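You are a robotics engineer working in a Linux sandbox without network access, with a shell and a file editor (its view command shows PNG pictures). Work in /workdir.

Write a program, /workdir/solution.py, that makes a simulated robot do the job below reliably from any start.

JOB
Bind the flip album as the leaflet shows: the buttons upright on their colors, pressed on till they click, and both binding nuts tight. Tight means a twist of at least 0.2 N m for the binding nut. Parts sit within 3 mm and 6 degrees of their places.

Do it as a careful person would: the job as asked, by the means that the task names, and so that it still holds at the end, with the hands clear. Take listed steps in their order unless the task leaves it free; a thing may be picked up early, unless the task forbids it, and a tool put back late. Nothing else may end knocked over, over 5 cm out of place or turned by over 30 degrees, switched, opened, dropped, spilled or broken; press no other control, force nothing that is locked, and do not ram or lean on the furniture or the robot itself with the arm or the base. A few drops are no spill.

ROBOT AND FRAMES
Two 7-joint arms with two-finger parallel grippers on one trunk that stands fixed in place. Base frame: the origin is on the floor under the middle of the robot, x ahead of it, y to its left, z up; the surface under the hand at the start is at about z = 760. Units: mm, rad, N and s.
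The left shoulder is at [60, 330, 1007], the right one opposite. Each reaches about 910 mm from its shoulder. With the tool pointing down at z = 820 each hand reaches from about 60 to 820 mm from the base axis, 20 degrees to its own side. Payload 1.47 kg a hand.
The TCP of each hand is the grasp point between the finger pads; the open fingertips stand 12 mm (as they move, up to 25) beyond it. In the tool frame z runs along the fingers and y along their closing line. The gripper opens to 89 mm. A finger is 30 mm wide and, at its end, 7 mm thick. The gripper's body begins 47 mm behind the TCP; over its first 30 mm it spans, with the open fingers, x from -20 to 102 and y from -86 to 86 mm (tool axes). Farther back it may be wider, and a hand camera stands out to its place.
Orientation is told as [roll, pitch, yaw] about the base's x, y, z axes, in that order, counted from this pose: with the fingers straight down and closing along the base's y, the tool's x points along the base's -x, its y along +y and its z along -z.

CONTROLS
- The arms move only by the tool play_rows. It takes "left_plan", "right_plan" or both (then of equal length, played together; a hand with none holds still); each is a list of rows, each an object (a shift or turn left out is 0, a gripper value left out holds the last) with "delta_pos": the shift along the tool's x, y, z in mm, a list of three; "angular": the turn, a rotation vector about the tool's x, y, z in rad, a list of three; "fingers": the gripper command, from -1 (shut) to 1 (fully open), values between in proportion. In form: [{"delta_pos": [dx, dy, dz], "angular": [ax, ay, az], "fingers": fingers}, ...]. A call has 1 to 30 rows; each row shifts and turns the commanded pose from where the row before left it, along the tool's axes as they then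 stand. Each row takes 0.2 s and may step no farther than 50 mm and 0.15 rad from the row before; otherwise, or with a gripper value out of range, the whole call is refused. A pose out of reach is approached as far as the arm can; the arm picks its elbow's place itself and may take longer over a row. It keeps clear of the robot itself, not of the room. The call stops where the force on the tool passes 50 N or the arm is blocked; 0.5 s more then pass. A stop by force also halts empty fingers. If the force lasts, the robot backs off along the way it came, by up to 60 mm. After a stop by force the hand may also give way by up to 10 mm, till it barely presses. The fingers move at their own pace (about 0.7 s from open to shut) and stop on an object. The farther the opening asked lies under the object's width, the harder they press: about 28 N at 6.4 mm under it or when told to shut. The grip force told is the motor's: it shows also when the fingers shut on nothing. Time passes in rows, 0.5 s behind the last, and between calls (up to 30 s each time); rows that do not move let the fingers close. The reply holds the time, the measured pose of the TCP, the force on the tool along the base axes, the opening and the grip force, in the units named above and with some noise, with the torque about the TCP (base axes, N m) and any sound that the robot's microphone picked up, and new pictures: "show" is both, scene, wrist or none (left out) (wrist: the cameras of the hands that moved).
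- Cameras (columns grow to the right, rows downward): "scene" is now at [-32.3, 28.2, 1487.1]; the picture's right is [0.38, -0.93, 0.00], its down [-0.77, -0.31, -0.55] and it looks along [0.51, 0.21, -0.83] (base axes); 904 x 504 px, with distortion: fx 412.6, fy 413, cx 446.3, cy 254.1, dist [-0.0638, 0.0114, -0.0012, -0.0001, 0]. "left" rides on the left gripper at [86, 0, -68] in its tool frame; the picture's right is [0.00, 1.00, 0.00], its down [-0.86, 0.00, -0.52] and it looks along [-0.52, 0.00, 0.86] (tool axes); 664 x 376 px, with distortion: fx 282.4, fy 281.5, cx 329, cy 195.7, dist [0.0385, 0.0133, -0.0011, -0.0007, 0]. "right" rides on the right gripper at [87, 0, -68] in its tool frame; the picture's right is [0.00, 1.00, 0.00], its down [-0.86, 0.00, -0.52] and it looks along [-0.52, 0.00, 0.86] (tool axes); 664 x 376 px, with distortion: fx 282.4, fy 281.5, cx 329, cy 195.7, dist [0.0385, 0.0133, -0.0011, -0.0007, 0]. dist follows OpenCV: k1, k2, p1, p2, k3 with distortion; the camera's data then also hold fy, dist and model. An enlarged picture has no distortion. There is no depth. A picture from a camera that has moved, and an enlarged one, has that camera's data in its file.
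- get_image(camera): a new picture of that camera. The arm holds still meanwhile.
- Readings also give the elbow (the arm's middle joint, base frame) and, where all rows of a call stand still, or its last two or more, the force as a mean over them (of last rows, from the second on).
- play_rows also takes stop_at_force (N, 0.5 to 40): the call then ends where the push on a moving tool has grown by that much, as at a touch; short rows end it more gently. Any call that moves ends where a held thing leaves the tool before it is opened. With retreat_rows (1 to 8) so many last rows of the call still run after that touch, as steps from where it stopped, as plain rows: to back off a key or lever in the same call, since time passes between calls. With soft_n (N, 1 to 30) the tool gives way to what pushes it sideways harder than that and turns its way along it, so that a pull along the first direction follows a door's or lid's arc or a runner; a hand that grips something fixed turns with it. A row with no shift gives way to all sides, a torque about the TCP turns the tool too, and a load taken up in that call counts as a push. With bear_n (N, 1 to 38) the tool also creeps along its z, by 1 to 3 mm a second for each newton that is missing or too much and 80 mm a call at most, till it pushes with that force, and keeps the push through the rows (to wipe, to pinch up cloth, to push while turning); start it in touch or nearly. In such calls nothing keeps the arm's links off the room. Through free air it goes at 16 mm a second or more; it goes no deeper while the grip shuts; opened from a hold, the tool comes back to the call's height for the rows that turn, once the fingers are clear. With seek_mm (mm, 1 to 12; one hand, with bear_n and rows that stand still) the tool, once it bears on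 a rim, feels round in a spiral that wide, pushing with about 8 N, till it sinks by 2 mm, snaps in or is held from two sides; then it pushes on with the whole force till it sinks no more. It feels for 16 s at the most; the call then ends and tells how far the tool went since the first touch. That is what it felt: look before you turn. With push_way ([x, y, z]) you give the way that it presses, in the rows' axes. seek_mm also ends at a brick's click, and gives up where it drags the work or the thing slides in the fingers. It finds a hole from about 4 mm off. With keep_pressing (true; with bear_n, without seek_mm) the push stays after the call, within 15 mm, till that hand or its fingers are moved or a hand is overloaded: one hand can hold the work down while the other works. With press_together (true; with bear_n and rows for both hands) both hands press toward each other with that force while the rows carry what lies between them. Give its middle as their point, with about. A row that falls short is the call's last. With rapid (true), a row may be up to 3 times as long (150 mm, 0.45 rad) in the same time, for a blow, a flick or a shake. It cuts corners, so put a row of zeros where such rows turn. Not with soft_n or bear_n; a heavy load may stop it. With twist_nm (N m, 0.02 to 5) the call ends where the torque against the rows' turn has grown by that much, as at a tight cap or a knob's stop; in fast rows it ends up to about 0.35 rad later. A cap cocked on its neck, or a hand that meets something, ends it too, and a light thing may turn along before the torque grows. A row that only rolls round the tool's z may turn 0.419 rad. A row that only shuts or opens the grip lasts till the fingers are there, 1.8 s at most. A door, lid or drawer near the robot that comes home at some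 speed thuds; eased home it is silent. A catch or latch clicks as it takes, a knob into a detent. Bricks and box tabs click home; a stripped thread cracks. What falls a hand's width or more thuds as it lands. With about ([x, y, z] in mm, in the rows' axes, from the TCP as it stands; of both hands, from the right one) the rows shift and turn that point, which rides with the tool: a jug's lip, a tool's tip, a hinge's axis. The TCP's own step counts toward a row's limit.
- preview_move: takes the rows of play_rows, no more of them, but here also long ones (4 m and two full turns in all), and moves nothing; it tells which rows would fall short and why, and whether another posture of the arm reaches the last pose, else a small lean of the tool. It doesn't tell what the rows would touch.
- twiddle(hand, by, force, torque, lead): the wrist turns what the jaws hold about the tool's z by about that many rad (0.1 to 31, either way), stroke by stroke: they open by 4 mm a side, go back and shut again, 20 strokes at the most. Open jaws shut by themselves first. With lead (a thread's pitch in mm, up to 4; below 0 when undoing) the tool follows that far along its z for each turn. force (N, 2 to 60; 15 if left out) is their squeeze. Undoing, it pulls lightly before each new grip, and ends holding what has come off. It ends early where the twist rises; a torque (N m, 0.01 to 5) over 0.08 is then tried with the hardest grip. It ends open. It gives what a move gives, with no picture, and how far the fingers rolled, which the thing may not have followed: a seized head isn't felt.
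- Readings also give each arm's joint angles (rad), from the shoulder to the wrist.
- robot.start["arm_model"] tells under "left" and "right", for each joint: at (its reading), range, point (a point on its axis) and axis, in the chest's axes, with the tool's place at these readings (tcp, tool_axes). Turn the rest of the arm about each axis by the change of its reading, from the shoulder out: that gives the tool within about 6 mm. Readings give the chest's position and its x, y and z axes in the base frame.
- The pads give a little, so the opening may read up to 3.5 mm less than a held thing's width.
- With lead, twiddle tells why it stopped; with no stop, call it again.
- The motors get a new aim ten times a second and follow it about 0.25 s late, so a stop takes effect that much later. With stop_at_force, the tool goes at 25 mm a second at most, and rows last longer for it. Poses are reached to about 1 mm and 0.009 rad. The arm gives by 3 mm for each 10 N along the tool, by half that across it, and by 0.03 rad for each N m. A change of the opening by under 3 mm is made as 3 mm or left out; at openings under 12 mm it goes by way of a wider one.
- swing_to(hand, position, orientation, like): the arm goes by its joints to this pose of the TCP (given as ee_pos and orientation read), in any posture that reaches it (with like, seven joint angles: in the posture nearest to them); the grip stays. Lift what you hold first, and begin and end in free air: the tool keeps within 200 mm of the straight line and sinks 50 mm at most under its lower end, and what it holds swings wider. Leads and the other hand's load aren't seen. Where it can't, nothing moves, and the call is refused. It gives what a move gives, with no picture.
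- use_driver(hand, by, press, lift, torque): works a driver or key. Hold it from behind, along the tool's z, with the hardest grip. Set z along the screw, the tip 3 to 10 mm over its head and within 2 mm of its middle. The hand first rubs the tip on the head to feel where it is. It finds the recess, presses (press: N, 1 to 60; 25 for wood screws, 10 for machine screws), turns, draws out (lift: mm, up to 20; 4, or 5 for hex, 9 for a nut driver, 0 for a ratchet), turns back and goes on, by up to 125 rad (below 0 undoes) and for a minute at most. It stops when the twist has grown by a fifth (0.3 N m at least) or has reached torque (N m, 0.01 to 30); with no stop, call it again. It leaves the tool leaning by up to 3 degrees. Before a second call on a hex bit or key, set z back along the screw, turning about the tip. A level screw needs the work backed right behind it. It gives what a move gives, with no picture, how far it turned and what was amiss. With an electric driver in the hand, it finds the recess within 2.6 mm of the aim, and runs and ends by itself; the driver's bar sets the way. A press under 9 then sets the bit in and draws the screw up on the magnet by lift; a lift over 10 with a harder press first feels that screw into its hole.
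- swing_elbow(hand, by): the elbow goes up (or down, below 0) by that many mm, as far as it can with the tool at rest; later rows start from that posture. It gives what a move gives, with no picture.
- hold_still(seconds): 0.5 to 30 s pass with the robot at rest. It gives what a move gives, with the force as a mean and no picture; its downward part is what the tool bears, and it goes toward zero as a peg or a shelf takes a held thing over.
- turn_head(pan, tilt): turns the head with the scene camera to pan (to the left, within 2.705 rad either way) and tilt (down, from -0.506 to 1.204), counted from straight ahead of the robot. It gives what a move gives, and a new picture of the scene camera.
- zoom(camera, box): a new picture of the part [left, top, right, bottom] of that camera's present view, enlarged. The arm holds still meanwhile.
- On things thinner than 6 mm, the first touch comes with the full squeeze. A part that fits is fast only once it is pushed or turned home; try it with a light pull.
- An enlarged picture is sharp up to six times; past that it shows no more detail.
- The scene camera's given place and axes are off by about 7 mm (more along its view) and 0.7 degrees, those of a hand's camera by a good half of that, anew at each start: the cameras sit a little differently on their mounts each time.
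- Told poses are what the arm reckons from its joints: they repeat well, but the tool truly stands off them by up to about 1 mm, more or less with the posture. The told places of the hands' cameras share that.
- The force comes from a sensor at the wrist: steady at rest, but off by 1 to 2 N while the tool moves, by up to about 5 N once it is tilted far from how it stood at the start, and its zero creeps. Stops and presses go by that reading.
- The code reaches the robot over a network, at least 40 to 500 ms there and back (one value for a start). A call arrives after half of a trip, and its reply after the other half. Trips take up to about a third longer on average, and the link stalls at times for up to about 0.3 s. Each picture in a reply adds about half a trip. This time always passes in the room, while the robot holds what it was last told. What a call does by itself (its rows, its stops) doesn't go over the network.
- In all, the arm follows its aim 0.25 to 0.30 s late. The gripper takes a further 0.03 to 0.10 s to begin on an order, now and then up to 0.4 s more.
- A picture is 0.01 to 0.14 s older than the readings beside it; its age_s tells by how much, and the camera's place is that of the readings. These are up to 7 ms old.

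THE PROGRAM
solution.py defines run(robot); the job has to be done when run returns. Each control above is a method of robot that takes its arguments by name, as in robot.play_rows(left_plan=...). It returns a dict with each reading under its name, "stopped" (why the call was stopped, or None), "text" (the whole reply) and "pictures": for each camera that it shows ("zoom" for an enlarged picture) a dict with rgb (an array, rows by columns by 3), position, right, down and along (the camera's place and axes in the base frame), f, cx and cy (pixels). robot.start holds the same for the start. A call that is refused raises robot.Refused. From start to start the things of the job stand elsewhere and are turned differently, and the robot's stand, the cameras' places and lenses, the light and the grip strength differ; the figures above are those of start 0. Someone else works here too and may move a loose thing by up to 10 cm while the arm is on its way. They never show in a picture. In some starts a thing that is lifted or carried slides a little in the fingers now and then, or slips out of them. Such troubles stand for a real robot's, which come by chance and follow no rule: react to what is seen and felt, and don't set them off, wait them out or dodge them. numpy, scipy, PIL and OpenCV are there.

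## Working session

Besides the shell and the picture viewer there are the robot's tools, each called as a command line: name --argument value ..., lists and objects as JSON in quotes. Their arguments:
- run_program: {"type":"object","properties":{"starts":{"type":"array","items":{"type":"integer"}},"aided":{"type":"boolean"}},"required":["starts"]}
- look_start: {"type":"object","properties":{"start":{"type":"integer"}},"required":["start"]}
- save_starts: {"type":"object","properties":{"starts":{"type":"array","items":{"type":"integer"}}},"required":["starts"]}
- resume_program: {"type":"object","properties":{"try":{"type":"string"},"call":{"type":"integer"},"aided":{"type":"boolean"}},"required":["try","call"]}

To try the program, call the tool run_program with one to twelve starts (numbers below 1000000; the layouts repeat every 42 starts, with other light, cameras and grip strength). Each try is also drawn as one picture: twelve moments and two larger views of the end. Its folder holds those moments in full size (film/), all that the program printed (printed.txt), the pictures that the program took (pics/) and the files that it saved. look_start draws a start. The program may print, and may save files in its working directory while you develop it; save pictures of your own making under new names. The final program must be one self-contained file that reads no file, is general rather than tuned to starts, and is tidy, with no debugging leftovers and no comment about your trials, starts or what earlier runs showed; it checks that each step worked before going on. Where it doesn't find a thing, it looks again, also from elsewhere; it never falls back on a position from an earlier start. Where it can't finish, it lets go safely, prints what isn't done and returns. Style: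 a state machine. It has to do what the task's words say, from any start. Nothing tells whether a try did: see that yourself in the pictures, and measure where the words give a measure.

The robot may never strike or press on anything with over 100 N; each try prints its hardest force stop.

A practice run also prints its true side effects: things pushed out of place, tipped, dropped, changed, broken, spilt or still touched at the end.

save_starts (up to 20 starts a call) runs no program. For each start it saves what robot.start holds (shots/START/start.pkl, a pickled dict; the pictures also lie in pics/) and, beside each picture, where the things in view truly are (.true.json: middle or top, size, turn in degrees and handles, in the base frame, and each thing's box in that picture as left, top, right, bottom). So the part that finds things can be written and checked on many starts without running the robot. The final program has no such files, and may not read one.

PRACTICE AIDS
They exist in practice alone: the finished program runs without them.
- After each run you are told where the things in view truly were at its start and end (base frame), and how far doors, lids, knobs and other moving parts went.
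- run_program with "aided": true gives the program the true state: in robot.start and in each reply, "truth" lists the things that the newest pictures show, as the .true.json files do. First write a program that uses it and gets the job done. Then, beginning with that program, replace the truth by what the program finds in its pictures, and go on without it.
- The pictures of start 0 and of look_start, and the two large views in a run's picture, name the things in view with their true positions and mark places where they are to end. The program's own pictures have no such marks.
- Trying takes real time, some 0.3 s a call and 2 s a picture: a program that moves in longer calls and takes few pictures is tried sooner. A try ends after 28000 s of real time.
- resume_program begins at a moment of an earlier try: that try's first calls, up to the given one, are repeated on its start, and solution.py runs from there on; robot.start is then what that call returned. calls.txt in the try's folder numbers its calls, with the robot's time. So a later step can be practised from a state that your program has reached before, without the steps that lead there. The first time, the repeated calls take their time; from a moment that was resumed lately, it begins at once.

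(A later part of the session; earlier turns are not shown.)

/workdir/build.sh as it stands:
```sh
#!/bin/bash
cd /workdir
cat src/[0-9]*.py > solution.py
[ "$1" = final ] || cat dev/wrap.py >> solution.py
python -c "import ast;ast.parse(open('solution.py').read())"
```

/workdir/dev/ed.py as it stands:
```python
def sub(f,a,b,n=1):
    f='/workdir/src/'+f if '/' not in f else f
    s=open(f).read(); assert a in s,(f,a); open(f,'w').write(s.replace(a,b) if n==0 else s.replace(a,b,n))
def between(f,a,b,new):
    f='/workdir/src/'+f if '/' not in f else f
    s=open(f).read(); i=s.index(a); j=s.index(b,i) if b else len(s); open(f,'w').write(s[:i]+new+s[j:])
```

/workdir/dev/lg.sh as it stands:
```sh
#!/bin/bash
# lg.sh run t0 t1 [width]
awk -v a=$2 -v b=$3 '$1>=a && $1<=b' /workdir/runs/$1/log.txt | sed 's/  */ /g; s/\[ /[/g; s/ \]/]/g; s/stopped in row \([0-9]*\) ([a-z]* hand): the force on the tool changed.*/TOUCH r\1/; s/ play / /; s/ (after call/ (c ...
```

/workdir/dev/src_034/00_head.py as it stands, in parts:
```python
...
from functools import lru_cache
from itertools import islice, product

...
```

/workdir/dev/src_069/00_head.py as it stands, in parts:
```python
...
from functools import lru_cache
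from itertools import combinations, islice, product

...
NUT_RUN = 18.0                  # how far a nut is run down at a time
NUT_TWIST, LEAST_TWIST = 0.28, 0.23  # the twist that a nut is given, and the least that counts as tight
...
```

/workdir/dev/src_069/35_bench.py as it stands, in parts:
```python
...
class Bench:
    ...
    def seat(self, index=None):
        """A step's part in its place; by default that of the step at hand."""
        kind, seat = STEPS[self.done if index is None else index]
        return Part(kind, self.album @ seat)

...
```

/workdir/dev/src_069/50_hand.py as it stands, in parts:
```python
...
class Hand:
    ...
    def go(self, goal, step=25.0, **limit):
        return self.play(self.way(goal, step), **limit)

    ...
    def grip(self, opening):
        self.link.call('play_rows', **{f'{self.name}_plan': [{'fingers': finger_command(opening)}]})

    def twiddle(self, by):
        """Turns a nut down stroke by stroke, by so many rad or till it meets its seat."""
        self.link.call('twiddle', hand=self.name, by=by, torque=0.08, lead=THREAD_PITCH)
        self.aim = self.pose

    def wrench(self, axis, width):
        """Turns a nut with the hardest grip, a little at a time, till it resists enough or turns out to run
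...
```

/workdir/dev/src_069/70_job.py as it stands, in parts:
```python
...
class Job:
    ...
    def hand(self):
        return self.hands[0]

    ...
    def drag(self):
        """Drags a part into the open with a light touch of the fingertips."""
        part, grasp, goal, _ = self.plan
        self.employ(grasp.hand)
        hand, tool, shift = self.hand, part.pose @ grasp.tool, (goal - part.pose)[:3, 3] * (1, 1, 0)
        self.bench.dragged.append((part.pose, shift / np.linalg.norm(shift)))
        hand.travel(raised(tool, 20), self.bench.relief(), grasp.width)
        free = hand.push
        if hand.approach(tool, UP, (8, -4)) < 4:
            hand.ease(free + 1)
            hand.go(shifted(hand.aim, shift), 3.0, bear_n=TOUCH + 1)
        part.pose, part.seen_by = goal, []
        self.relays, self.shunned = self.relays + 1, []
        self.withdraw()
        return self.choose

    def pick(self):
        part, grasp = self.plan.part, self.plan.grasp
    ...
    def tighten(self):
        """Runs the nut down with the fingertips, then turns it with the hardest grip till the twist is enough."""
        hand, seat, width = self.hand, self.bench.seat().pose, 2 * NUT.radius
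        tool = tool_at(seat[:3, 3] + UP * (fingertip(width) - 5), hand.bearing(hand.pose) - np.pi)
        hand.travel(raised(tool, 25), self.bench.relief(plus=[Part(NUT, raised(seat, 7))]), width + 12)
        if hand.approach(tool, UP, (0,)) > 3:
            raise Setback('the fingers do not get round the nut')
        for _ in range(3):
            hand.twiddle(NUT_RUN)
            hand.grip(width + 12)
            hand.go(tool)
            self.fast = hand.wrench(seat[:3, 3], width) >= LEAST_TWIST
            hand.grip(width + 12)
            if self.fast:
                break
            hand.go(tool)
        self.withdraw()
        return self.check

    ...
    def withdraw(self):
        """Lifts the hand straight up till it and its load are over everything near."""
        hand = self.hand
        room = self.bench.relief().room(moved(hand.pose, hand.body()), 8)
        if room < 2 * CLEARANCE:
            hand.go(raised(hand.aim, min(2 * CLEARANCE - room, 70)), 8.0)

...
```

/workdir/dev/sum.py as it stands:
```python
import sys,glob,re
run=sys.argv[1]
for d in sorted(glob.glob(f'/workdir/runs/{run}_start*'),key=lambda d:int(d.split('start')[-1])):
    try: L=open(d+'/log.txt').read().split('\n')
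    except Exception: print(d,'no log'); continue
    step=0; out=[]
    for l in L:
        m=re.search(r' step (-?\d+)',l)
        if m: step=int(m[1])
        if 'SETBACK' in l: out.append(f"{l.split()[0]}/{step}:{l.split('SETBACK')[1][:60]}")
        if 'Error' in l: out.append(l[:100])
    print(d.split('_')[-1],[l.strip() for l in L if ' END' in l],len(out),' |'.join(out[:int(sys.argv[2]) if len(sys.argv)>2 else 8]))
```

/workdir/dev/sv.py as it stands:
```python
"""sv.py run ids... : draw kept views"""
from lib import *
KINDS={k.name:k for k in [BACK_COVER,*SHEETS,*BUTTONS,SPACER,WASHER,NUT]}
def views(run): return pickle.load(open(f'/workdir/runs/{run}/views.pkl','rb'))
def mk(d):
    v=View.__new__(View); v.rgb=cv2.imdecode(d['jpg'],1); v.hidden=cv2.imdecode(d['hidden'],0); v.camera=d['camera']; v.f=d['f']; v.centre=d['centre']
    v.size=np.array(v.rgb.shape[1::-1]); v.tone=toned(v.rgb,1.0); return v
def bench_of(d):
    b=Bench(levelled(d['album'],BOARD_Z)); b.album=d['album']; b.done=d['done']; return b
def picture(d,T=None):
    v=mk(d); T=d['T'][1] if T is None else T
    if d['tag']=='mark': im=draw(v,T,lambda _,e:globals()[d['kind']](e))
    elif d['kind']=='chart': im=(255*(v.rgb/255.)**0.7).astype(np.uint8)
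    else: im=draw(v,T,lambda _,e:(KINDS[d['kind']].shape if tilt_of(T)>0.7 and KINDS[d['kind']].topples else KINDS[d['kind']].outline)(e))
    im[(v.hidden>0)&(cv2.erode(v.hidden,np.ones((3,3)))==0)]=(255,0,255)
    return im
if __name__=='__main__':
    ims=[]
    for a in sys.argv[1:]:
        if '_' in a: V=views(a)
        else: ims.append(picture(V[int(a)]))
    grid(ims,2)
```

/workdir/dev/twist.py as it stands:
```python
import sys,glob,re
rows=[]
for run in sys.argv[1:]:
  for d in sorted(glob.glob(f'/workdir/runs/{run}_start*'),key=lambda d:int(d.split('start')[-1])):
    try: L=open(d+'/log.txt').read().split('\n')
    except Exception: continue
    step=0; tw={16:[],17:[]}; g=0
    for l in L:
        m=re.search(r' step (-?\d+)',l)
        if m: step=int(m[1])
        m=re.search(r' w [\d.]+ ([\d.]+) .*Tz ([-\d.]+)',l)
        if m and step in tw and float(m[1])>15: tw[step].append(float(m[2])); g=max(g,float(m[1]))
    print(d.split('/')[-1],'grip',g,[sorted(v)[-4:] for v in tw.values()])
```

```bash
cd /workdir; PYTHONPATH=dev python - <<'E'
from ed import *
sub('00_head.py',"from itertools import combinations, islice, product","from itertools import islice, product")
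between('70_job.py',"        for _ in range(3):\n            hand.twiddle(NUT_RUN)","        self.withdraw()\n        return self.check\n\n    def let_go",
"""        twist = 0.0
        for _ in range(3):
            hand.twiddle(NUT_RUN)
            hand.grip(width + 12)
            hand.go(tool)
            twist = max(twist, hand.wrench(seat[:3, 3], width))
            self.fast = twist >= LEAST_TWIST
            hand.grip(width + 12)
            if twist > NUT_TWIST:
                break
            hand.go(tool)
""")
E
grep -n "def tighten" -A24 src/70_job.py; dev/lg.sh 070_start217 1060 1135 190 | awk '{$1=$1};1' | cut -c1-190; dev/lg.sh 070_start220 995 1075 190 | grep -v " c[0-9]* " | awk '{$1=$1};1' | cut -c1-190
```

```text
278:    def tighten(self):
279-        """Runs the nut down with the fingertips, then turns it with the hardest grip till the twist is enough."""
280-        hand, seat, width = self.hand, self.bench.seat().pose, 2 * NUT.radius
281-        tool = tool_at(seat[:3, 3] + UP * (fingertip(width) - 5), hand.bearing(hand.pose) - np.pi)
282-        hand.travel(raised(tool, 25), self.bench.relief(plus=[Part(NUT, raised(seat, 7))]), width + 12)
283-        if hand.approach(tool, UP, (0,)) > 3:
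284-            raise Setback('the fingers do not get round the nut')
285-        twist = 0.0
286-        for _ in range(3):
287-            hand.twiddle(NUT_RUN)
288-            hand.grip(width + 12)
289-            hand.go(tool)
290-            twist = max(twist, hand.wrench(seat[:3, 3], width))
291-            self.fast = twist >= LEAST_TWIST
292-            hand.grip(width + 12)
293-            if twist > NUT_TWIST:
294-                break
295-            hand.go(tool)
296-        self.withdraw()
297-        return self.check
298-
299-    def let_go(self):
300-        self.hand.release()
301-        self.withdraw()
302-        return self.check
1060.2 c505 r 1 [593.7 21. 859.8] [0. -0. 2.72] F [0. 0.4 0.4] w 36.5 0.0 Tz 0.0
1061.4 c506 r 2 [594. 20.9 874.4] [0. -0. 2.72] F [-0.1 0.6 0.2] w 36.5 0.0 Tz 0.0
1061.4 CHECK step 16 (c 506)
1063.3 c507 r 6 [576.5 28.4 950.2] [0. 0. 2.71] F [0.1 0.6 0.2] w 69.5 0.1 Tz -0.01
1063.3 measure#92 nut 0.91 shift [1.04 -0.63 1.72] turn [-0.37 -0.57 4.81] [596.04 19.25 842.78] yaw 4.3 lean [-0.3 -0.6]
1063.3 CHOOSE step 17 (c 508)
1063.3 plan nut left BIND gap 6 w 24.8 G [-8.35 4.82 15.65] yaw -30.0 lean [-2.3 -4.] tool [695.68 342.34 793.72] yaw -35.4 lean [-2.7 -3.7] goal [594.29 -60.12 841.06] yaw -30.5 lean [0. 0
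1063.3 LOOK step 17 (c 508)
1070.0 c509 r 28 [328. -539.5 1058.2] [0. -0.01 1.44] F [0. 1. 0.1] w 69.5 0.1 q [-0. -0.6 -0.5 2.2 -0.3 1.4 1.3] Tz 0.0
1071.1 c510 swin r 0 [330.2 -540.3 1060.2] [0. 0. 1.44] F [0. 0.7 0.3] w 69.5 0.0 Tz 0.0
1076.7 c511 l 24 [697.4 324.2 888.4] [0.12 -0.16 -0.63] F [0.4 -0.4 0.3] w 69.5 0.0 q [0.1 0.5 -0.1 1.7 0. 0.8 2.5] Tz 0.02
1076.7 measure#93 nut 0.90 shift [0.67 -0.94 -0.17] tilt 0 [704.2 335.81 777.9] yaw -5.3 lean [0. -0.]
1076.7 CHOOSE step 17 (c 512)
1076.7 plan nut left BIND gap 12 w 24.8 G [-8.35 -4.82 15.65] yaw 30.0 lean [2.3 -4.] tool [695.47 331.76 793.51] yaw 24.7 lean [1.9 -4.2] goal [594.29 -60.12 842.2] yaw -90.5 lean [0. 0.]
1076.7 PICK step 17 (c 512)
1085.5 c513 l 30 [681. 330.1 879.2] [-0.11 -0.01 1.77] F [0.4 -0.2 0.1] w 36.8 0.0 q [-0.5 0.6 0.6 1.6 -0.4 1. -1.1] Tz 0.01
1088.4 c514 l 11 [696.4 330.7 825.6] [-0.01 -0.08 0.42] F [0.5 -0.2 3.5] w 36.8 0.3 q [-0.6 0.8 0.8 1.5 -0.7 1. -2.3] Tz 0.02
1089.8 c515 l 9 3.0 [696.5 330.6 825.9] [0. -0.08 0.43] F [-0.9 -0.2 2.7] w 36.8 0.0 Tz 0.01 TOUCH r4
1089.8 !! SETBACK the fingers met something over the nut
1089.8 RECOVER step 17 (c 515)
1091.1 c516 l 3 [695.4 331.1 846.] [0. -0.08 0.43] F [0.4 -0.3 -0.4] w 36.8 0.1 Tz 0.01
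1091.1 CHOOSE step 17 (c 516)
1091.1 LOOK step 17 (c 516)
1093.3 c517 l 5 [696.9 348.6 888.4] [-0.12 -0.15 0.7] F [0.1 -0.3 -0.1] w 69.5 0.0 Tz 0.01
1093.3 measure#94 nut 0.91 shift [-0.6 -0.08 -0.2] tilt 0 [703.67 335.69 777.66] yaw -5.3 lean [0.2 0.3]
1093.3 CHOOSE step 17 (c 518)
1093.3 CHOOSE step 17 (c 518)
1093.3 plan nut left BIND gap 6 w 24.8 G [0. 0. 16.35] yaw 120.0 lean [0. 0.] tool [703.56 335.63 794.23] yaw 114.7 lean [0. 0.] goal [594.29 -60.12 842.2] yaw 164.5 lean [0. 0.] cpu 0.1
1093.3 LOOK step 17 (c 518)
1099.7 c519 l 13 [692.6 353.7 888.] [-0. -0. 2.] F [0.5 0. 0.] w 69.5 0.0 q [-0.4 0.7 0.5 1.4 -0.3 1.2 -1.] Tz 0.0
1099.7 measure#95 nut 0.91 shift [0.13 -0.19 -0.36] tilt 0 [703.75 335.43 777.51] yaw -5.4 lean [0.1 0.3]
1099.7 CHOOSE step 17 (c 520)
1099.7 plan nut left BIND gap 6 w 24.8 G [0. 0. 18.35] yaw 120.0 lean [0. 0.] tool [703.82 335.29 796.29] yaw 114.6 lean [0. 0.] goal [594.29 -60.12 842.2] yaw 164.5 lean [0. 0.] cpu 0.1
1099.7 PICK step 17 (c 520)
1103.2 c521 l 5 [672.2 335. 837.3] [-0. -0. 2.] F [0.5 -0.1 0.3] w 30.8 0.0 Tz 0.01
1106.4 c522 l 16 3.0 [693.3 335.4 825.4] [-0. -0. 2.] F [-1. -0.7 0.7] w 30.5 0.0 q [-0.4 0.8 0.5 1.4 -0.4 1. -0.9] Tz -0.01 TOUCH r13
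1106.4 !! SETBACK the fingers met something over the nut
1106.4 RECOVER step 17 (c 522)
1107.7 c523 l 3 [693.4 335.3 847.8] [-0. -0. 2.] F [0.5 -0.2 0.] w 30.8 0.1 Tz 0.0
1107.7 CHOOSE step 17 (c 523)
1107.7 LOOK step 17 (c 523)
1109.7 c524 l 4 [690.9 354.2 887.3] [0.01 0.01 2.] F [0.6 -0.4 0.1] w 69.5 0.1 Tz 0.01
1109.7 measure#96 nut 0.94 shift [0.01 0.51 -0.27] tilt 0 [703.88 335.8 777.67] yaw -5.3 lean [0. 0.3]
1109.7 CHOOSE step 17 (c 525)
1109.7 CHOOSE step 17 (c 525)
1109.7 plan nut left BIND gap 6 w 24.8 G [-9.64 0. 15.65] yaw 180.0 lean [-0. -4.6] tool [694.32 336.62 793.53] yaw 174.7 lean [-0.4 -4.6] goal [594.29 -60.12 842.2] yaw 104.5 lean [0. 0.]
1109.7 PICK step 17 (c 525)
1115.9 c526 l 11 [665.1 336.5 823.2] [0. 0.08 3.06] F [0.3 0. -0.1] w 30.8 0.1 q [-0.3 0.6 0.3 1.7 -0.2 0.8 0.] Tz 0.01
1122.6 c527 l 30 3.0 [693.2 336.5 816.] [0. 0.08 3.05] F [0.1 -0.2 -0.1] w 30.8 0.1 q [-0.3 0.7 0.3 1.6 -0.2 0.8 0.] Tz 0.0
1123.5 c528 l 1 3.0 [693.2 336.5 816.] [0. 0.08 3.05] F [0.3 -0.3 -0.1] w 30.8 0.1 Tz 0.01
1125.8 c529 l 8 3.0 [694.3 336.6 805.7] [0. 0.08 3.05] F [0.5 -0.2 0.] w 30.8 0.1 Tz 0.0
1128.0 c530 l 8 3.0 [694.7 336.6 793.6] [0. 0.08 3.05] F [0.6 -0.4 0.] w 30.8 0.0 Tz 0.01
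1129.7 c531 l 1 [694.6 336.6 793.6] [0. 0.08 3.05] F [0.6 -0.4 0.3] w 24.8 27.7 Tz 0.01
1131.0 c532 l 3 [694.4 336.9 805.3] [0. 0.08 3.05] F [0.3 -0.2 -0.6] w 24.8 27.1 Tz 0.0
1131.0 CARRY step 17 (c 532)
1007.1 CHECK step 16 (c 497)
1009.0 measure#96 nut 0.86 shift [-0.2 0.19 0.98] turn [-0.16 0.16 0.41] [545.45 70.4 842.79] yaw 0.7 lean [-0.2 0.2]
1009.0 CHOOSE step 17 (c 499)
1009.0 plan nut left BIND gap 12 w 24.8 G [-8.35 4.82 15.65] yaw -30.0 lean [-2.3 -4.] tool [645.75 392.24 793.76] yaw -29.5 lean [-2.3 -4.] goal [545.99 -9.78 841.81] yaw -29.8 lean [0. 0.
1009.0 LOOK step 17 (c 499)
1017.4 measure#97 nut 0.90 shift [-0.1 0.15 -0.07] tilt 0 [654.1 387.67 778.05] yaw 0.6 lean [-0.1 0.3]
1017.4 CHOOSE step 17 (c 502)
1017.4 plan nut left BIND gap 12 w 24.8 G [-8.35 4.82 15.65] yaw -30.0 lean [-2.3 -4.] tool [645.7 392.4 793.69] yaw -29.4 lean [-2.3 -4.] goal [545.99 -9.78 841.81] yaw -29.8 lean [0. 0.]
1017.4 PICK step 17 (c 502)
1022.4 !! SETBACK the fingers met something over the nut
1022.4 RECOVER step 17 (c 504)
1023.7 CHOOSE step 17 (c 505)
1023.7 LOOK step 17 (c 505)
1025.6 measure#98 nut 0.92 shift [-0.1 -0.08 0.23] tilt 0 [654.04 387.61 778.27] yaw 0.6 lean [-0.2 0.3]
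1025.6 CHOOSE step 17 (c 507)
1025.6 CHOOSE step 17 (c 507)
1025.6 plan nut left BIND gap 6 w 24.8 G [0. 0. 16.35] yaw 60.0 lean [0. 0.] tool [654.22 387.55 794.31] yaw 60.6 lean [0. 0.] goal [545.99 -9.78 841.81] yaw -134.8 lean [0. 0.] cpu 0.1
1025.6 LOOK step 17 (c 507)
1038.0 measure#99 nut 0.83 shift [-0.45 -0.24 -0.04] tilt 1 [653.86 387.26 777.92] yaw 0.7 lean [0.3 0.6]
1038.0 CHOOSE step 17 (c 510)
1038.0 plan nut left BIND gap 6 w 24.8 G [0. 0. 18.35] yaw 60.0 lean [0. 0.] tool [653.87 387.27 796.24] yaw 60.7 lean [0. 0.] goal [545.99 -9.78 841.81] yaw -134.8 lean [0. 0.] cpu 0.1
1038.0 PICK step 17 (c 510)
1044.2 !! SETBACK the fingers met something over the nut
1044.2 RECOVER step 17 (c 512)
1045.5 CHOOSE step 17 (c 513)
1045.5 LOOK step 17 (c 513)
1047.4 measure#100 nut 0.84 shift [0.27 0.24 0.39] tilt 1 [654.22 387.47 778.28] yaw 0.8 lean [0.3 0.6]
1047.4 CHOOSE step 17 (c 515)
1047.4 CHOOSE step 17 (c 515)
1047.4 plan nut left BIND gap 12 w 24.8 G [-9.64 0. 15.65] yaw 180.0 lean [-0. -4.6] tool [644.68 387.44 793.62] yaw -179.2 lean [0.1 -4.6] goal [545.99 -9.78 841.81] yaw 105.2 lean [0. 0.]
1047.4 PICK step 17 (c 515)
1068.7 CARRY step 17 (c 521)
1073.4 ALIGN step 17 (c 522)
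1073.4 measure#101 nut 0.89 shift [0.05 -0.17 -1.31] turn [-0.41 0.03 -0.14] [537.21 -23.1 860.44] yaw 105.4 lean [0.2 -0.3]
1073.4 mark#102 0.84 shift [-1.9 0.12 0.]
1073.4 album shift [-1.9 0.12 0.] [523.92 30.25 780.41] yaw 0.2 lean [0. 0.]
1073.4 INSERT step 17 (c 524)
```

```bash
cd /workdir/dev; python sv.py 070_start217 93 95 3 070_start220 97; python - <<'E'
from PIL import Image
a=Image.open('/workdir/pics/m.png'); print(a.size)
E
```

```text
(1808, 1012)
```

View /workdir/pics/m.png

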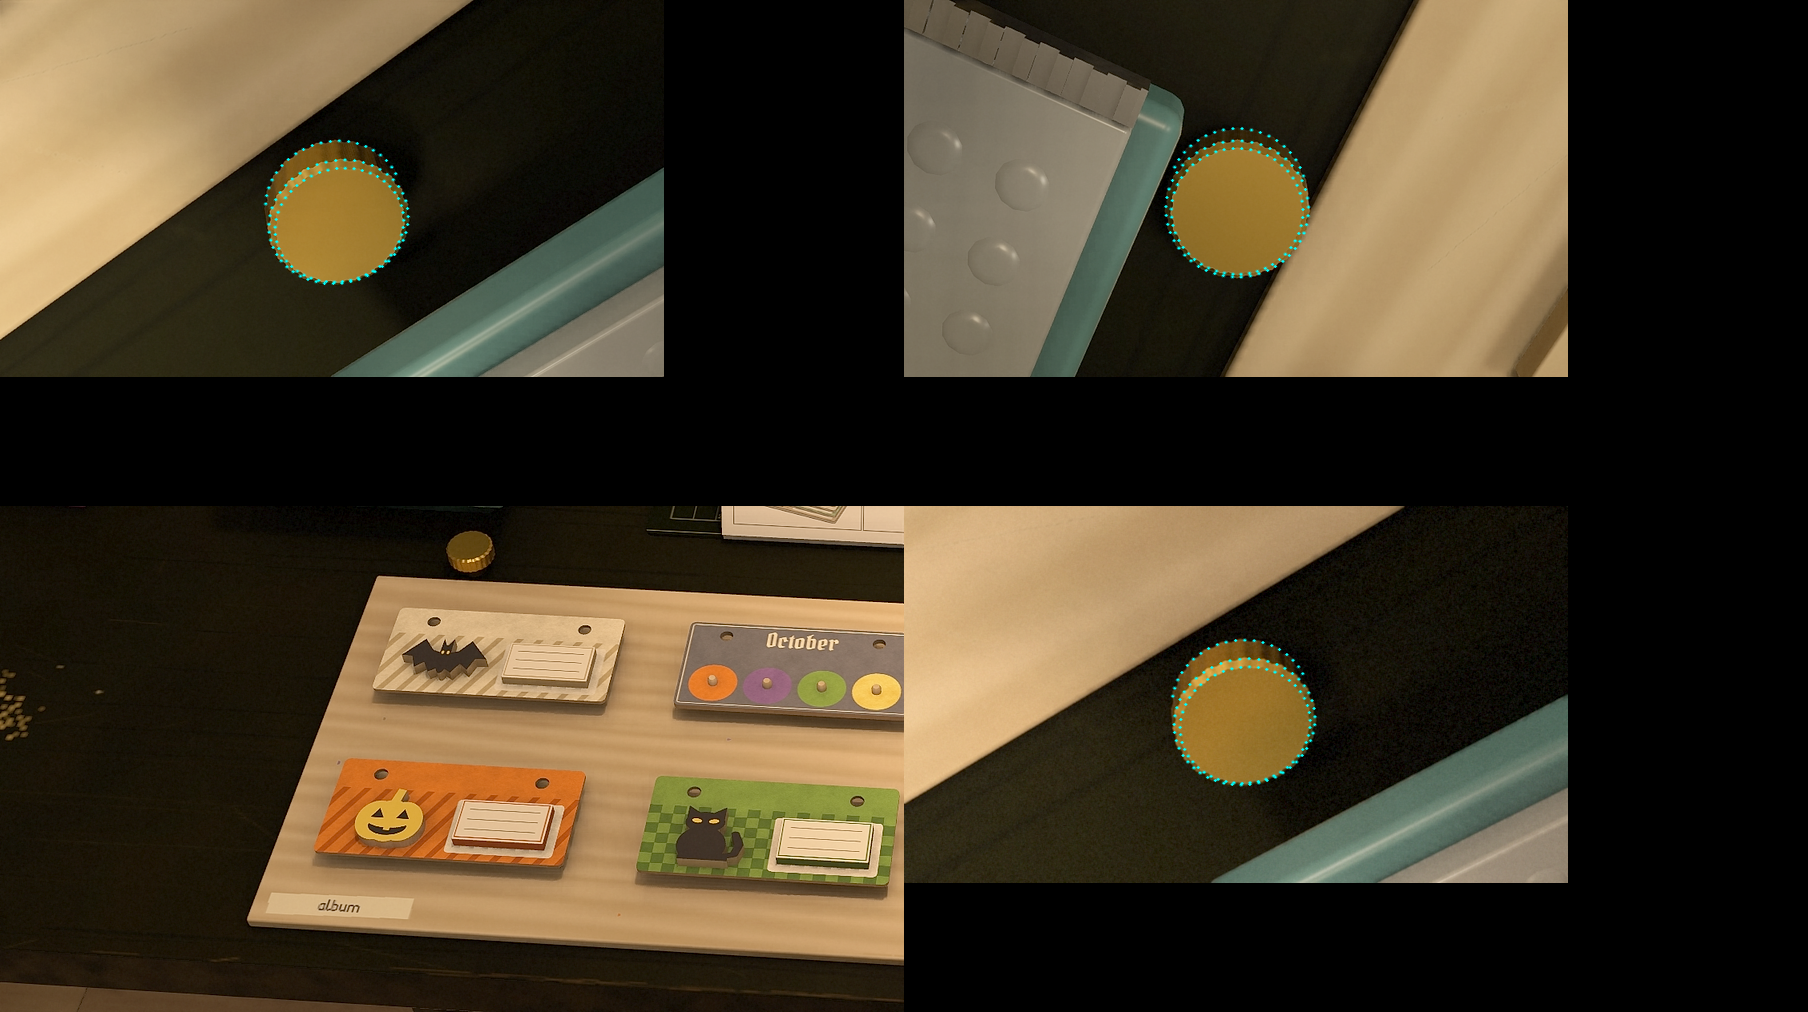

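```bash
cd /workdir; ./build.sh
```

```text
(no output)
```

run_program --starts '[222,181,197,225,226,227,228,229]' --aided false

```text
start 222: the program ran to its end; ended at 1431 s after 661 calls; force stops 0; side effects: none; picture: runs/071_start222/film.png
truly, at the start (base frame, mm): spacer strip middle [487.0, -140.0, 778.0], turned -90.0 degrees; green album page middle [523.0, 345.0, 779.0], turned -90.0 degrees; spacer strip middle [531.0, -140.0, 778.0], turned -90.0 degrees; cream album page middle [627.0, 500.0, 779.0], turned -90.0 degrees; spacer strip middle [575.0, -140.0, 778.0], turned -90.0 degrees; purple album page middle [523.0, 15.0, 779.0], turned -90.0 degrees; spacer strip middle [619.0, -140.0, 778.0], turned -90.0 degrees; orange album page middle [523.0, 500.0, 779.0], turned -90.0 degrees; spacer strip middle [663.0, -140.0, 778.0], turned -90.0 degrees; album front cover middle [627.0, 345.0, 778.0], turned -90.0 degrees; washer middle [495.0, 210.0, 776.0], turned -90.0 degrees; washer middle [495.0, 150.0, 776.0], turned -90.0 degrees; pumpkin button middle [456.0, 15.0, 770.0], turned 104.0 degrees; ghost button middle [524.0, 113.0, 771.0], turned 122.0 degrees; cat button middle [592.0, -37.0, 771.0], turned 17.0 degrees; bat button middle [694.0, -55.0, 769.0], turned 151.0 degrees
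truly, at the end (base frame, mm): spacer strip middle [595.0, 180.0, 808.0], turned -90.0 degrees; green album page middle [575.0, 180.0, 791.0], turned -90.0 degrees; spacer strip middle [595.0, 180.0, 800.0], turned -90.0 degrees; cream album page middle [575.0, 180.0, 799.0], turned -90.0 degrees; spacer strip middle [595.0, 180.0, 784.0], turned -90.0 degrees; purple album page middle [575.0, 180.0, 807.0], turned -90.0 degrees; spacer strip middle [595.0, 180.0, 792.0], turned 90.0 degrees; orange album page middle [575.0, 180.0, 815.0], turned -90.0 degrees; spacer strip middle [595.0, 180.0, 816.0], turned -90.0 degrees; album front cover middle [575.0, 180.0, 822.0], turned -90.0 degrees; washer middle [595.0, 220.0, 823.0], turned 11.0 degrees; washer middle [595.0, 140.0, 823.0], turned -30.0 degrees; pumpkin button middle [562.0, 222.0, 827.0], turned -90.0 degrees; ghost button middle [562.0, 194.0, 827.0], turned -90.0 degrees; cat button middle [562.0, 166.0, 827.0], turned -90.0 degrees; bat button middle [562.0, 138.0, 827.0], turned -91.0 degrees
The album is bound.

start 181: the program ran to its end; ended at 1419 s after 641 calls; force stops 0; side effects: none; picture: runs/071_start181/film.png
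truly, at the start (base frame, mm): spacer strip middle [537.0, -190.0, 778.0], turned -90.0 degrees; green album page middle [573.0, 295.0, 779.0], turned -90.0 degrees; spacer strip middle [581.0, -190.0, 778.0], turned -90.0 degrees; cream album page middle [677.0, 450.0, 779.0], turned -90.0 degrees; spacer strip middle [625.0, -190.0, 778.0], turned -90.0 degrees; purple album page middle [573.0, -35.0, 779.0], turned -90.0 degrees; spacer strip middle [669.0, -190.0, 778.0], turned -90.0 degrees; orange album page middle [573.0, 450.0, 779.0], turned -90.0 degrees; spacer strip middle [713.0, -190.0, 778.0], turned -90.0 degrees; album front cover middle [677.0, 295.0, 778.0], turned -90.0 degrees; washer middle [545.0, 160.0, 776.0], turned -90.0 degrees; washer middle [545.0, 100.0, 776.0], turned -90.0 degrees; pumpkin button middle [502.0, 200.0, 768.0], turned 111.0 degrees; ghost button middle [665.0, -46.0, 771.0], turned -105.0 degrees; cat button middle [557.0, 61.0, 771.0], turned -39.0 degrees; bat button middle [504.0, -186.0, 769.0], turned 167.0 degrees
truly, at the end (base frame, mm): spacer strip middle [645.0, 130.0, 784.0], turned -90.0 degrees; green album page middle [625.0, 130.0, 791.0], turned -90.0 degrees; spacer strip middle [645.0, 129.0, 808.0], turned 90.0 degrees; cream album page middle [625.0, 129.0, 799.0], turned -90.0 degrees; spacer strip middle [645.0, 130.0, 792.0], turned -90.0 degrees; purple album page middle [625.0, 129.0, 807.0], turned -90.0 degrees; spacer strip middle [645.0, 130.0, 800.0], turned -90.0 degrees; orange album page middle [625.0, 129.0, 815.0], turned -90.0 degrees; spacer strip middle [645.0, 129.0, 816.0], turned -90.0 degrees; album front cover middle [625.0, 129.0, 822.0], turned -90.0 degrees; washer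 middle [645.0, 169.0, 823.0], turned 58.0 degrees; washer middle [645.0, 89.0, 823.0], turned 53.0 degrees; pumpkin button middle [613.0, 171.0, 827.0], turned -90.0 degrees; ghost button middle [612.0, 143.0, 827.0], turned -91.0 degrees; cat button middle [612.0, 115.0, 827.0], turned -90.0 degrees; bat button middle [612.0, 87.0, 827.0], turned -91.0 degrees
The album is bound.

start 197: the program ran to its end; ended at 1642 s after 703 calls; force stops 0; side effects: none; picture: runs/071_start197/film.png
truly, at the start (base frame, mm): spacer strip middle [487.0, -240.0, 778.0], turned -90.0 degrees; green album page middle [523.0, 245.0, 779.0], turned -90.0 degrees; spacer strip middle [531.0, -240.0, 778.0], turned -90.0 degrees; cream album page middle [627.0, 400.0, 779.0], turned -90.0 degrees; spacer strip middle [575.0, -240.0, 778.0], turned -90.0 degrees; purple album page middle [523.0, -85.0, 779.0], turned -90.0 degrees; spacer strip middle [619.0, -240.0, 778.0], turned -90.0 degrees; orange album page middle [523.0, 400.0, 779.0], turned -90.0 degrees; spacer strip middle [663.0, -240.0, 778.0], turned -90.0 degrees; album front cover middle [627.0, 245.0, 778.0], turned -90.0 degrees; washer middle [495.0, 110.0, 776.0], turned -90.0 degrees; washer middle [495.0, 50.0, 776.0], turned -90.0 degrees; pumpkin button middle [702.0, 177.0, 765.0], turned -39.0 degrees; ghost button middle [697.0, 225.0, 768.0], turned 149.0 degrees; cat button middle [591.0, -6.0, 771.0], turned 135.0 degrees; bat button middle [642.0, -144.0, 771.0], turned 7.0 degrees
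truly, at the end (base frame, mm): spacer strip middle [596.0, 80.0, 816.0], turned -91.0 degrees; green album page middle [575.0, 80.0, 791.0], turned -90.0 degrees; spacer strip middle [596.0, 80.0, 800.0], turned -91.0 degrees; cream album page middle [576.0, 80.0, 799.0], turned -91.0 degrees; spacer strip middle [595.0, 80.0, 784.0], turned -90.0 degrees; purple album page middle [576.0, 80.0, 807.0], turned -91.0 degrees; spacer strip middle [595.0, 80.0, 792.0], turned -91.0 degrees; orange album page middle [576.0, 80.0, 815.0], turned -91.0 degrees; spacer strip middle [596.0, 80.0, 808.0], turned -91.0 degrees; album front cover middle [576.0, 80.0, 822.0], turned -91.0 degrees; washer middle [596.0, 120.0, 823.0], turned 48.0 degrees; washer middle [595.0, 40.0, 823.0], turned -43.0 degrees; pumpkin button middle [563.0, 122.0, 827.0], turned -93.0 degrees; ghost button middle [563.0, 94.0, 827.0], turned -91.0 degrees; cat button middle [562.0, 66.0, 827.0], turned -91.0 degrees; bat button middle [562.0, 38.0, 827.0], turned -91.0 degrees
The album is bound.

start 225: the program ran to its end; ended at 1537 s after 690 calls; force stops 0; side effects: none; picture: runs/071_start225/film.png
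truly, at the start (base frame, mm): spacer strip middle [487.0, -140.0, 778.0], turned -90.0 degrees; green album page middle [523.0, 345.0, 779.0], turned -90.0 degrees; spacer strip middle [531.0, -140.0, 778.0], turned -90.0 degrees; cream album page middle [627.0, 500.0, 779.0], turned -90.0 degrees; spacer strip middle [575.0, -140.0, 778.0], turned -90.0 degrees; purple album page middle [523.0, 15.0, 779.0], turned -90.0 degrees; spacer strip middle [619.0, -140.0, 778.0], turned -90.0 degrees; orange album page middle [523.0, 500.0, 779.0], turned -90.0 degrees; spacer strip middle [663.0, -140.0, 778.0], turned -90.0 degrees; album front cover middle [627.0, 345.0, 778.0], turned -90.0 degrees; washer middle [495.0, 210.0, 776.0], turned -90.0 degrees; washer middle [495.0, 150.0, 776.0], turned -90.0 degrees; pumpkin button middle [701.0, 65.0, 768.0], turned -175.0 degrees; ghost button middle [648.0, 120.0, 771.0], turned -164.0 degrees; cat button middle [616.0, 32.0, 771.0], turned -159.0 degrees; bat button middle [461.0, 110.0, 771.0], turned -101.0 degrees
truly, at the end (base frame, mm): spacer strip middle [595.0, 180.0, 808.0], turned -90.0 degrees; green album page middle [575.0, 180.0, 791.0], turned -90.0 degrees; spacer strip middle [595.0, 180.0, 800.0], turned -90.0 degrees; cream album page middle [575.0, 180.0, 799.0], turned -90.0 degrees; spacer strip middle [596.0, 180.0, 784.0], turned -90.0 degrees; purple album page middle [575.0, 180.0, 807.0], turned -90.0 degrees; spacer strip middle [595.0, 179.0, 792.0], turned 90.0 degrees; orange album page middle [575.0, 181.0, 815.0], turned -90.0 degrees; spacer strip middle [595.0, 180.0, 816.0], turned -90.0 degrees; album front cover middle [576.0, 180.0, 822.0], turned -90.0 degrees; washer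 middle [596.0, 220.0, 823.0], turned 66.0 degrees; washer middle [595.0, 140.0, 823.0], turned 63.0 degrees; pumpkin button middle [563.0, 223.0, 827.0], turned -91.0 degrees; ghost button middle [563.0, 195.0, 827.0], turned -90.0 degrees; cat button middle [563.0, 167.0, 827.0], turned -91.0 degrees; bat button middle [562.0, 139.0, 827.0], turned -91.0 degrees
The album is bound.

start 226: the program ran to its end; ended at 1179 s after 532 calls; force stops 0; side effects: none; picture: runs/071_start226/film.png
truly, at the start (base frame, mm): spacer strip middle [437.0, -240.0, 778.0], turned -90.0 degrees; green album page middle [473.0, 245.0, 779.0], turned -90.0 degrees; spacer strip middle [481.0, -240.0, 778.0], turned -90.0 degrees; cream album page middle [577.0, 400.0, 779.0], turned -90.0 degrees; spacer strip middle [525.0, -240.0, 778.0], turned -90.0 degrees; purple album page middle [473.0, -85.0, 779.0], turned -90.0 degrees; spacer strip middle [569.0, -240.0, 778.0], turned -90.0 degrees; orange album page middle [473.0, 400.0, 779.0], turned -90.0 degrees; spacer strip middle [613.0, -240.0, 778.0], turned -90.0 degrees; album front cover middle [577.0, 245.0, 778.0], turned -90.0 degrees; washer middle [445.0, 110.0, 776.0], turned -90.0 degrees; washer middle [445.0, 50.0, 776.0], turned -90.0 degrees; pumpkin button middle [403.0, -129.0, 769.0], turned 63.0 degrees; ghost button middle [553.0, -87.0, 771.0], turned 131.0 degrees; cat button middle [647.0, -62.0, 769.0], turned 38.0 degrees; bat button middle [403.0, -57.0, 769.0], turned 10.0 degrees
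truly, at the end (base frame, mm): spacer strip middle [545.0, 80.0, 816.0], turned -90.0 degrees; green album page middle [525.0, 81.0, 791.0], turned -90.0 degrees; spacer strip middle [545.0, 81.0, 800.0], turned -91.0 degrees; cream album page middle [525.0, 80.0, 799.0], turned -91.0 degrees; spacer strip middle [545.0, 81.0, 784.0], turned -90.0 degrees; purple album page middle [525.0, 81.0, 807.0], turned -90.0 degrees; spacer strip middle [545.0, 81.0, 792.0], turned -90.0 degrees; orange album page middle [525.0, 81.0, 815.0], turned -90.0 degrees; spacer strip middle [545.0, 81.0, 808.0], turned -90.0 degrees; album front cover middle [526.0, 81.0, 822.0], turned -90.0 degrees; washer middle [546.0, 120.0, 823.0], turned -43.0 degrees; washer middle [545.0, 40.0, 823.0], turned -48.0 degrees; pumpkin button middle [513.0, 123.0, 827.0], turned -91.0 degrees; ghost button middle [513.0, 95.0, 827.0], turned -90.0 degrees; cat button middle [513.0, 67.0, 827.0], turned -91.0 degrees; bat button middle [512.0, 39.0, 827.0], turned -91.0 degrees
The album is bound.

start 227: the program ran to its end; ended at 1422 s after 555 calls; force stops 0; side effects: none; picture: runs/071_start227/film.png
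truly, at the start (base frame, mm): spacer strip middle [537.0, -240.0, 778.0], turned -90.0 degrees; green album page middle [573.0, 245.0, 779.0], turned -90.0 degrees; spacer strip middle [581.0, -240.0, 778.0], turned -90.0 degrees; cream album page middle [677.0, 400.0, 779.0], turned -90.0 degrees; spacer strip middle [625.0, -240.0, 778.0], turned -90.0 degrees; purple album page middle [573.0, -85.0, 779.0], turned -90.0 degrees; spacer strip middle [669.0, -240.0, 778.0], turned -90.0 degrees; orange album page middle [573.0, 400.0, 779.0], turned -90.0 degrees; spacer strip middle [713.0, -240.0, 778.0], turned -90.0 degrees; album front cover middle [677.0, 245.0, 778.0], turned -90.0 degrees; washer middle [545.0, 110.0, 776.0], turned -90.0 degrees; washer middle [545.0, 50.0, 776.0], turned -90.0 degrees; pumpkin button middle [757.0, -254.0, 765.0], turned -123.0 degrees; ghost button middle [671.0, -330.0, 769.0], turned -83.0 degrees; cat button middle [645.0, -103.0, 771.0], turned 23.0 degrees; bat button middle [643.0, -153.0, 771.0], turned -133.0 degrees
truly, at the end (base frame, mm): spacer strip middle [646.0, 80.0, 816.0], turned 89.0 degrees; green album page middle [625.0, 81.0, 791.0], turned -91.0 degrees; spacer strip middle [645.0, 80.0, 800.0], turned 89.0 degrees; cream album page middle [625.0, 81.0, 799.0], turned -91.0 degrees; spacer strip middle [645.0, 81.0, 784.0], turned 89.0 degrees; purple album page middle [625.0, 81.0, 807.0], turned -91.0 degrees; spacer strip middle [645.0, 80.0, 792.0], turned 89.0 degrees; orange album page middle [625.0, 81.0, 815.0], turned -91.0 degrees; spacer strip middle [645.0, 81.0, 808.0], turned 89.0 degrees; album front cover middle [625.0, 81.0, 822.0], turned -91.0 degrees; washer middle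 [646.0, 121.0, 823.0], turned 62.0 degrees; washer middle [645.0, 40.0, 823.0], turned 19.0 degrees; pumpkin button middle [613.0, 123.0, 827.0], turned -91.0 degrees; ghost button middle [613.0, 95.0, 827.0], turned -90.0 degrees; cat button middle [612.0, 67.0, 827.0], turned -91.0 degrees; bat button middle [611.0, 39.0, 827.0], turned -90.0 degrees
The album is bound.

start 228: the program ran to its end; ended at 1309 s after 568 calls; force stops 0; side effects: none; picture: runs/071_start228/film.png
truly, at the start (base frame, mm): spacer strip middle [437.0, -190.0, 778.0], turned -90.0 degrees; green album page middle [473.0, 295.0, 779.0], turned -90.0 degrees; spacer strip middle [481.0, -190.0, 778.0], turned -90.0 degrees; cream album page middle [577.0, 450.0, 779.0], turned -90.0 degrees; spacer strip middle [525.0, -190.0, 778.0], turned -90.0 degrees; purple album page middle [473.0, -35.0, 779.0], turned -90.0 degrees; spacer strip middle [569.0, -190.0, 778.0], turned -90.0 degrees; orange album page middle [473.0, 450.0, 779.0], turned -90.0 degrees; spacer strip middle [613.0, -190.0, 778.0], turned -90.0 degrees; album front cover middle [577.0, 295.0, 778.0], turned -90.0 degrees; washer middle [445.0, 160.0, 776.0], turned -90.0 degrees; washer middle [445.0, 100.0, 776.0], turned -90.0 degrees; pumpkin button middle [586.0, 138.0, 771.0], turned -104.0 degrees; ghost button middle [653.0, -111.0, 765.0], turned 61.0 degrees; cat button middle [630.0, -65.0, 771.0], turned -51.0 degrees; bat button middle [647.0, 256.0, 769.0], turned 45.0 degrees
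truly, at the end (base frame, mm): spacer strip middle [545.0, 129.0, 816.0], turned -91.0 degrees; green album page middle [524.0, 129.0, 791.0], turned -91.0 degrees; spacer strip middle [544.0, 129.0, 800.0], turned -90.0 degrees; cream album page middle [524.0, 129.0, 799.0], turned -90.0 degrees; spacer strip middle [545.0, 129.0, 784.0], turned -91.0 degrees; purple album page middle [524.0, 129.0, 807.0], turned -90.0 degrees; spacer strip middle [545.0, 128.0, 792.0], turned -91.0 degrees; orange album page middle [525.0, 129.0, 815.0], turned -91.0 degrees; spacer strip middle [545.0, 129.0, 808.0], turned -91.0 degrees; album front cover middle [525.0, 129.0, 822.0], turned -91.0 degrees; washer middle [545.0, 169.0, 823.0], turned 54.0 degrees; washer middle [544.0, 89.0, 823.0], turned 52.0 degrees; pumpkin button middle [512.0, 171.0, 827.0], turned -90.0 degrees; ghost button middle [512.0, 143.0, 827.0], turned -91.0 degrees; cat button middle [512.0, 115.0, 827.0], turned -90.0 degrees; bat button middle [511.0, 87.0, 827.0], turned -91.0 degrees
The album is bound.

start 229: the program ran to its end; ended at 1109 s after 522 calls; force stops 0; side effects: none; picture: runs/071_start229/film.png
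truly, at the start (base frame, mm): spacer strip middle [437.0, -140.0, 778.0], turned -90.0 degrees; green album page middle [473.0, 345.0, 779.0], turned -90.0 degrees; spacer strip middle [481.0, -140.0, 778.0], turned -90.0 degrees; cream album page middle [577.0, 500.0, 779.0], turned -90.0 degrees; spacer strip middle [525.0, -140.0, 778.0], turned -90.0 degrees; purple album page middle [473.0, 15.0, 779.0], turned -90.0 degrees; spacer strip middle [569.0, -140.0, 778.0], turned -90.0 degrees; orange album page middle [473.0, 500.0, 779.0], turned -90.0 degrees; spacer strip middle [613.0, -140.0, 778.0], turned -90.0 degrees; album front cover middle [577.0, 345.0, 778.0], turned -90.0 degrees; washer middle [445.0, 210.0, 776.0], turned -90.0 degrees; washer middle [445.0, 150.0, 776.0], turned -90.0 degrees; pumpkin button middle [541.0, 81.0, 771.0], turned -142.0 degrees; ghost button middle [594.0, 186.0, 771.0], turned -127.0 degrees; cat button middle [658.0, -14.0, 765.0], turned -39.0 degrees; bat button middle [645.0, 45.0, 769.0], turned 14.0 degrees
truly, at the end (base frame, mm): spacer strip middle [545.0, 180.0, 816.0], turned -91.0 degrees; green album page middle [525.0, 181.0, 791.0], turned -91.0 degrees; spacer strip middle [545.0, 180.0, 800.0], turned -91.0 degrees; cream album page middle [525.0, 180.0, 799.0], turned -91.0 degrees; spacer strip middle [546.0, 180.0, 784.0], turned -91.0 degrees; purple album page middle [525.0, 181.0, 807.0], turned -91.0 degrees; spacer strip middle [545.0, 180.0, 792.0], turned -91.0 degrees; orange album page middle [525.0, 180.0, 815.0], turned -91.0 degrees; spacer strip middle [545.0, 180.0, 808.0], turned -91.0 degrees; album front cover middle [525.0, 181.0, 822.0], turned -91.0 degrees; washer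 middle [546.0, 220.0, 823.0], turned -48.0 degrees; washer middle [544.0, 140.0, 823.0], turned -98.0 degrees; pumpkin button middle [513.0, 223.0, 826.0], turned -91.0 degrees; ghost button middle [512.0, 195.0, 827.0], turned -91.0 degrees; cat button middle [512.0, 167.0, 827.0], turned -91.0 degrees; bat button middle [512.0, 139.0, 827.0], turned -91.0 degrees
The album is bound.
```

```bash
cd /workdir; python dev/sum.py 071 8 | cut -c1-330; python dev/twist.py 071 | cut -c1-200; for d in runs/071_*; do echo -n "$d snaps $(grep -c snap $d/log.txt) crack $(grep -ci crack $d/log.txt) thud $(grep -ci thud $d/log.txt); "; echo; done; dev/lg.sh 071_start197 0 2000 200 | grep -v " c[0-9]* " | grep -B1 -A6 "CHECK step 10" | awk '{$1=$1};1' | cut -c1-170
```

```text
start181 ['1419.1 END 18'] 2 92.1/1: the green page slipped out of the fingers |792.7/12: the button has slid in the fingers
start197 ['1642.2 END 18'] 4 490.4/9: the front cover slipped out of the fingers |583.1/10: the pumpkin button slipped out of the fingers |914.0/13: the bat button slipped out of the fingers |963.6/13: the bat button slipped out of the fingers
start222 ['1430.5 END 18'] 1 52.0/0: the spacer slipped out of the fingers
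start225 ['1536.8 END 18'] 7 443.4/8: the spacer does not show clearly in the fingers |446.5/8: the spacer does not show clearly in the fingers |449.7/8: the spacer does not show clearly in the fingers |452.8/8: the spacer does not show clearly in the fingers |474.8/8: the spacer is not where it was seen |737.4/12: the button ha
start226 ['1178.6 END 18'] 0 
start227 ['1421.4 END 18'] 2 616.6/10: the fingers did not get hold of the pumpkin button |627.2/10: the pumpkin button is not where it was seen
start228 ['1309.1 END 18'] 1 326.5/6: the spacer slipped out of the fingers
start229 ['1109.0 END 18'] 0 
071_start181 grip 21.7 [[0.2, 0.21, 0.21, 0.28], [0.22, 0.22, 0.26, 0.29]]
071_start197 grip 21.9 [[0.28, 0.28, 0.28, 0.29], [0.22, 0.25, 0.28, 0.33]]
071_start222 grip 21.9 [[0.23, 0.24, 0.24, 0.25], [0.21, 0.22, 0.22, 0.23]]
071_start225 grip 21.5 [[0.24, 0.24, 0.27, 0.32], [0.26, 0.26, 0.27, 0.28]]
071_start226 grip 28.6 [[0.25, 0.27, 0.28, 0.31], [0.24, 0.27, 0.29, 0.35]]
071_start227 grip 28.6 [[0.22, 0.22, 0.28, 0.31], [0.2, 0.22, 0.24, 0.29]]
071_start228 grip 28.6 [[0.27, 0.29, 0.3, 0.31], [0.24, 0.25, 0.26, 0.3]]
071_start229 grip 28.7 [[0.23, 0.26, 0.28, 0.31], [0.19, 0.2, 0.22, 0.31]]
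runs/071_start181 snaps 4 crack 0 thud 0; 
runs/071_start197 snaps 4 crack 0 thud 0; 
runs/071_start222 snaps 4 crack 0 thud 0; 
runs/071_start225 snaps 4 crack 0 thud 0; 
runs/071_start226 snaps 4 crack 0 thud 0; 
runs/071_start227 snaps 4 crack 0 thud 0; 
runs/071_start228 snaps 4 crack 0 thud 0; 
runs/071_start229 snaps 4 crack 0 thud 0; 
662.7 LET_GO step 10 (c 345)
665.6 CHECK step 10 (c 347)
667.4 measure#67 pumpkin button 0.95 shift [-0.5 0.47 -0.01] turn [0.08 0.16 -1.75] [560.97 122.15 830.7] yaw -2.2 lean [0.1 0.2]
667.4 CHOOSE step 11 (c 349)
667.4 plan ghost button left RELAY gap 12 w 22 G [5.28 -5.28 20.09] yaw 135.0 lean [24.3 24.3] tool [699.14 224.21 794.24] yaw 15.8 lean [8.6 -11.7] goal [653.96 95.01 77
667.4 LOOK step 11 (c 349)
671.6 measure#68 ghost button 0.97 shift [-0.31 -1.27 -0.39] tilt 23 [698.3 224.6 772.45] yaw -117.9 lean [0. 22.7]
671.6 CHOOSE step 11 (c 351)
```

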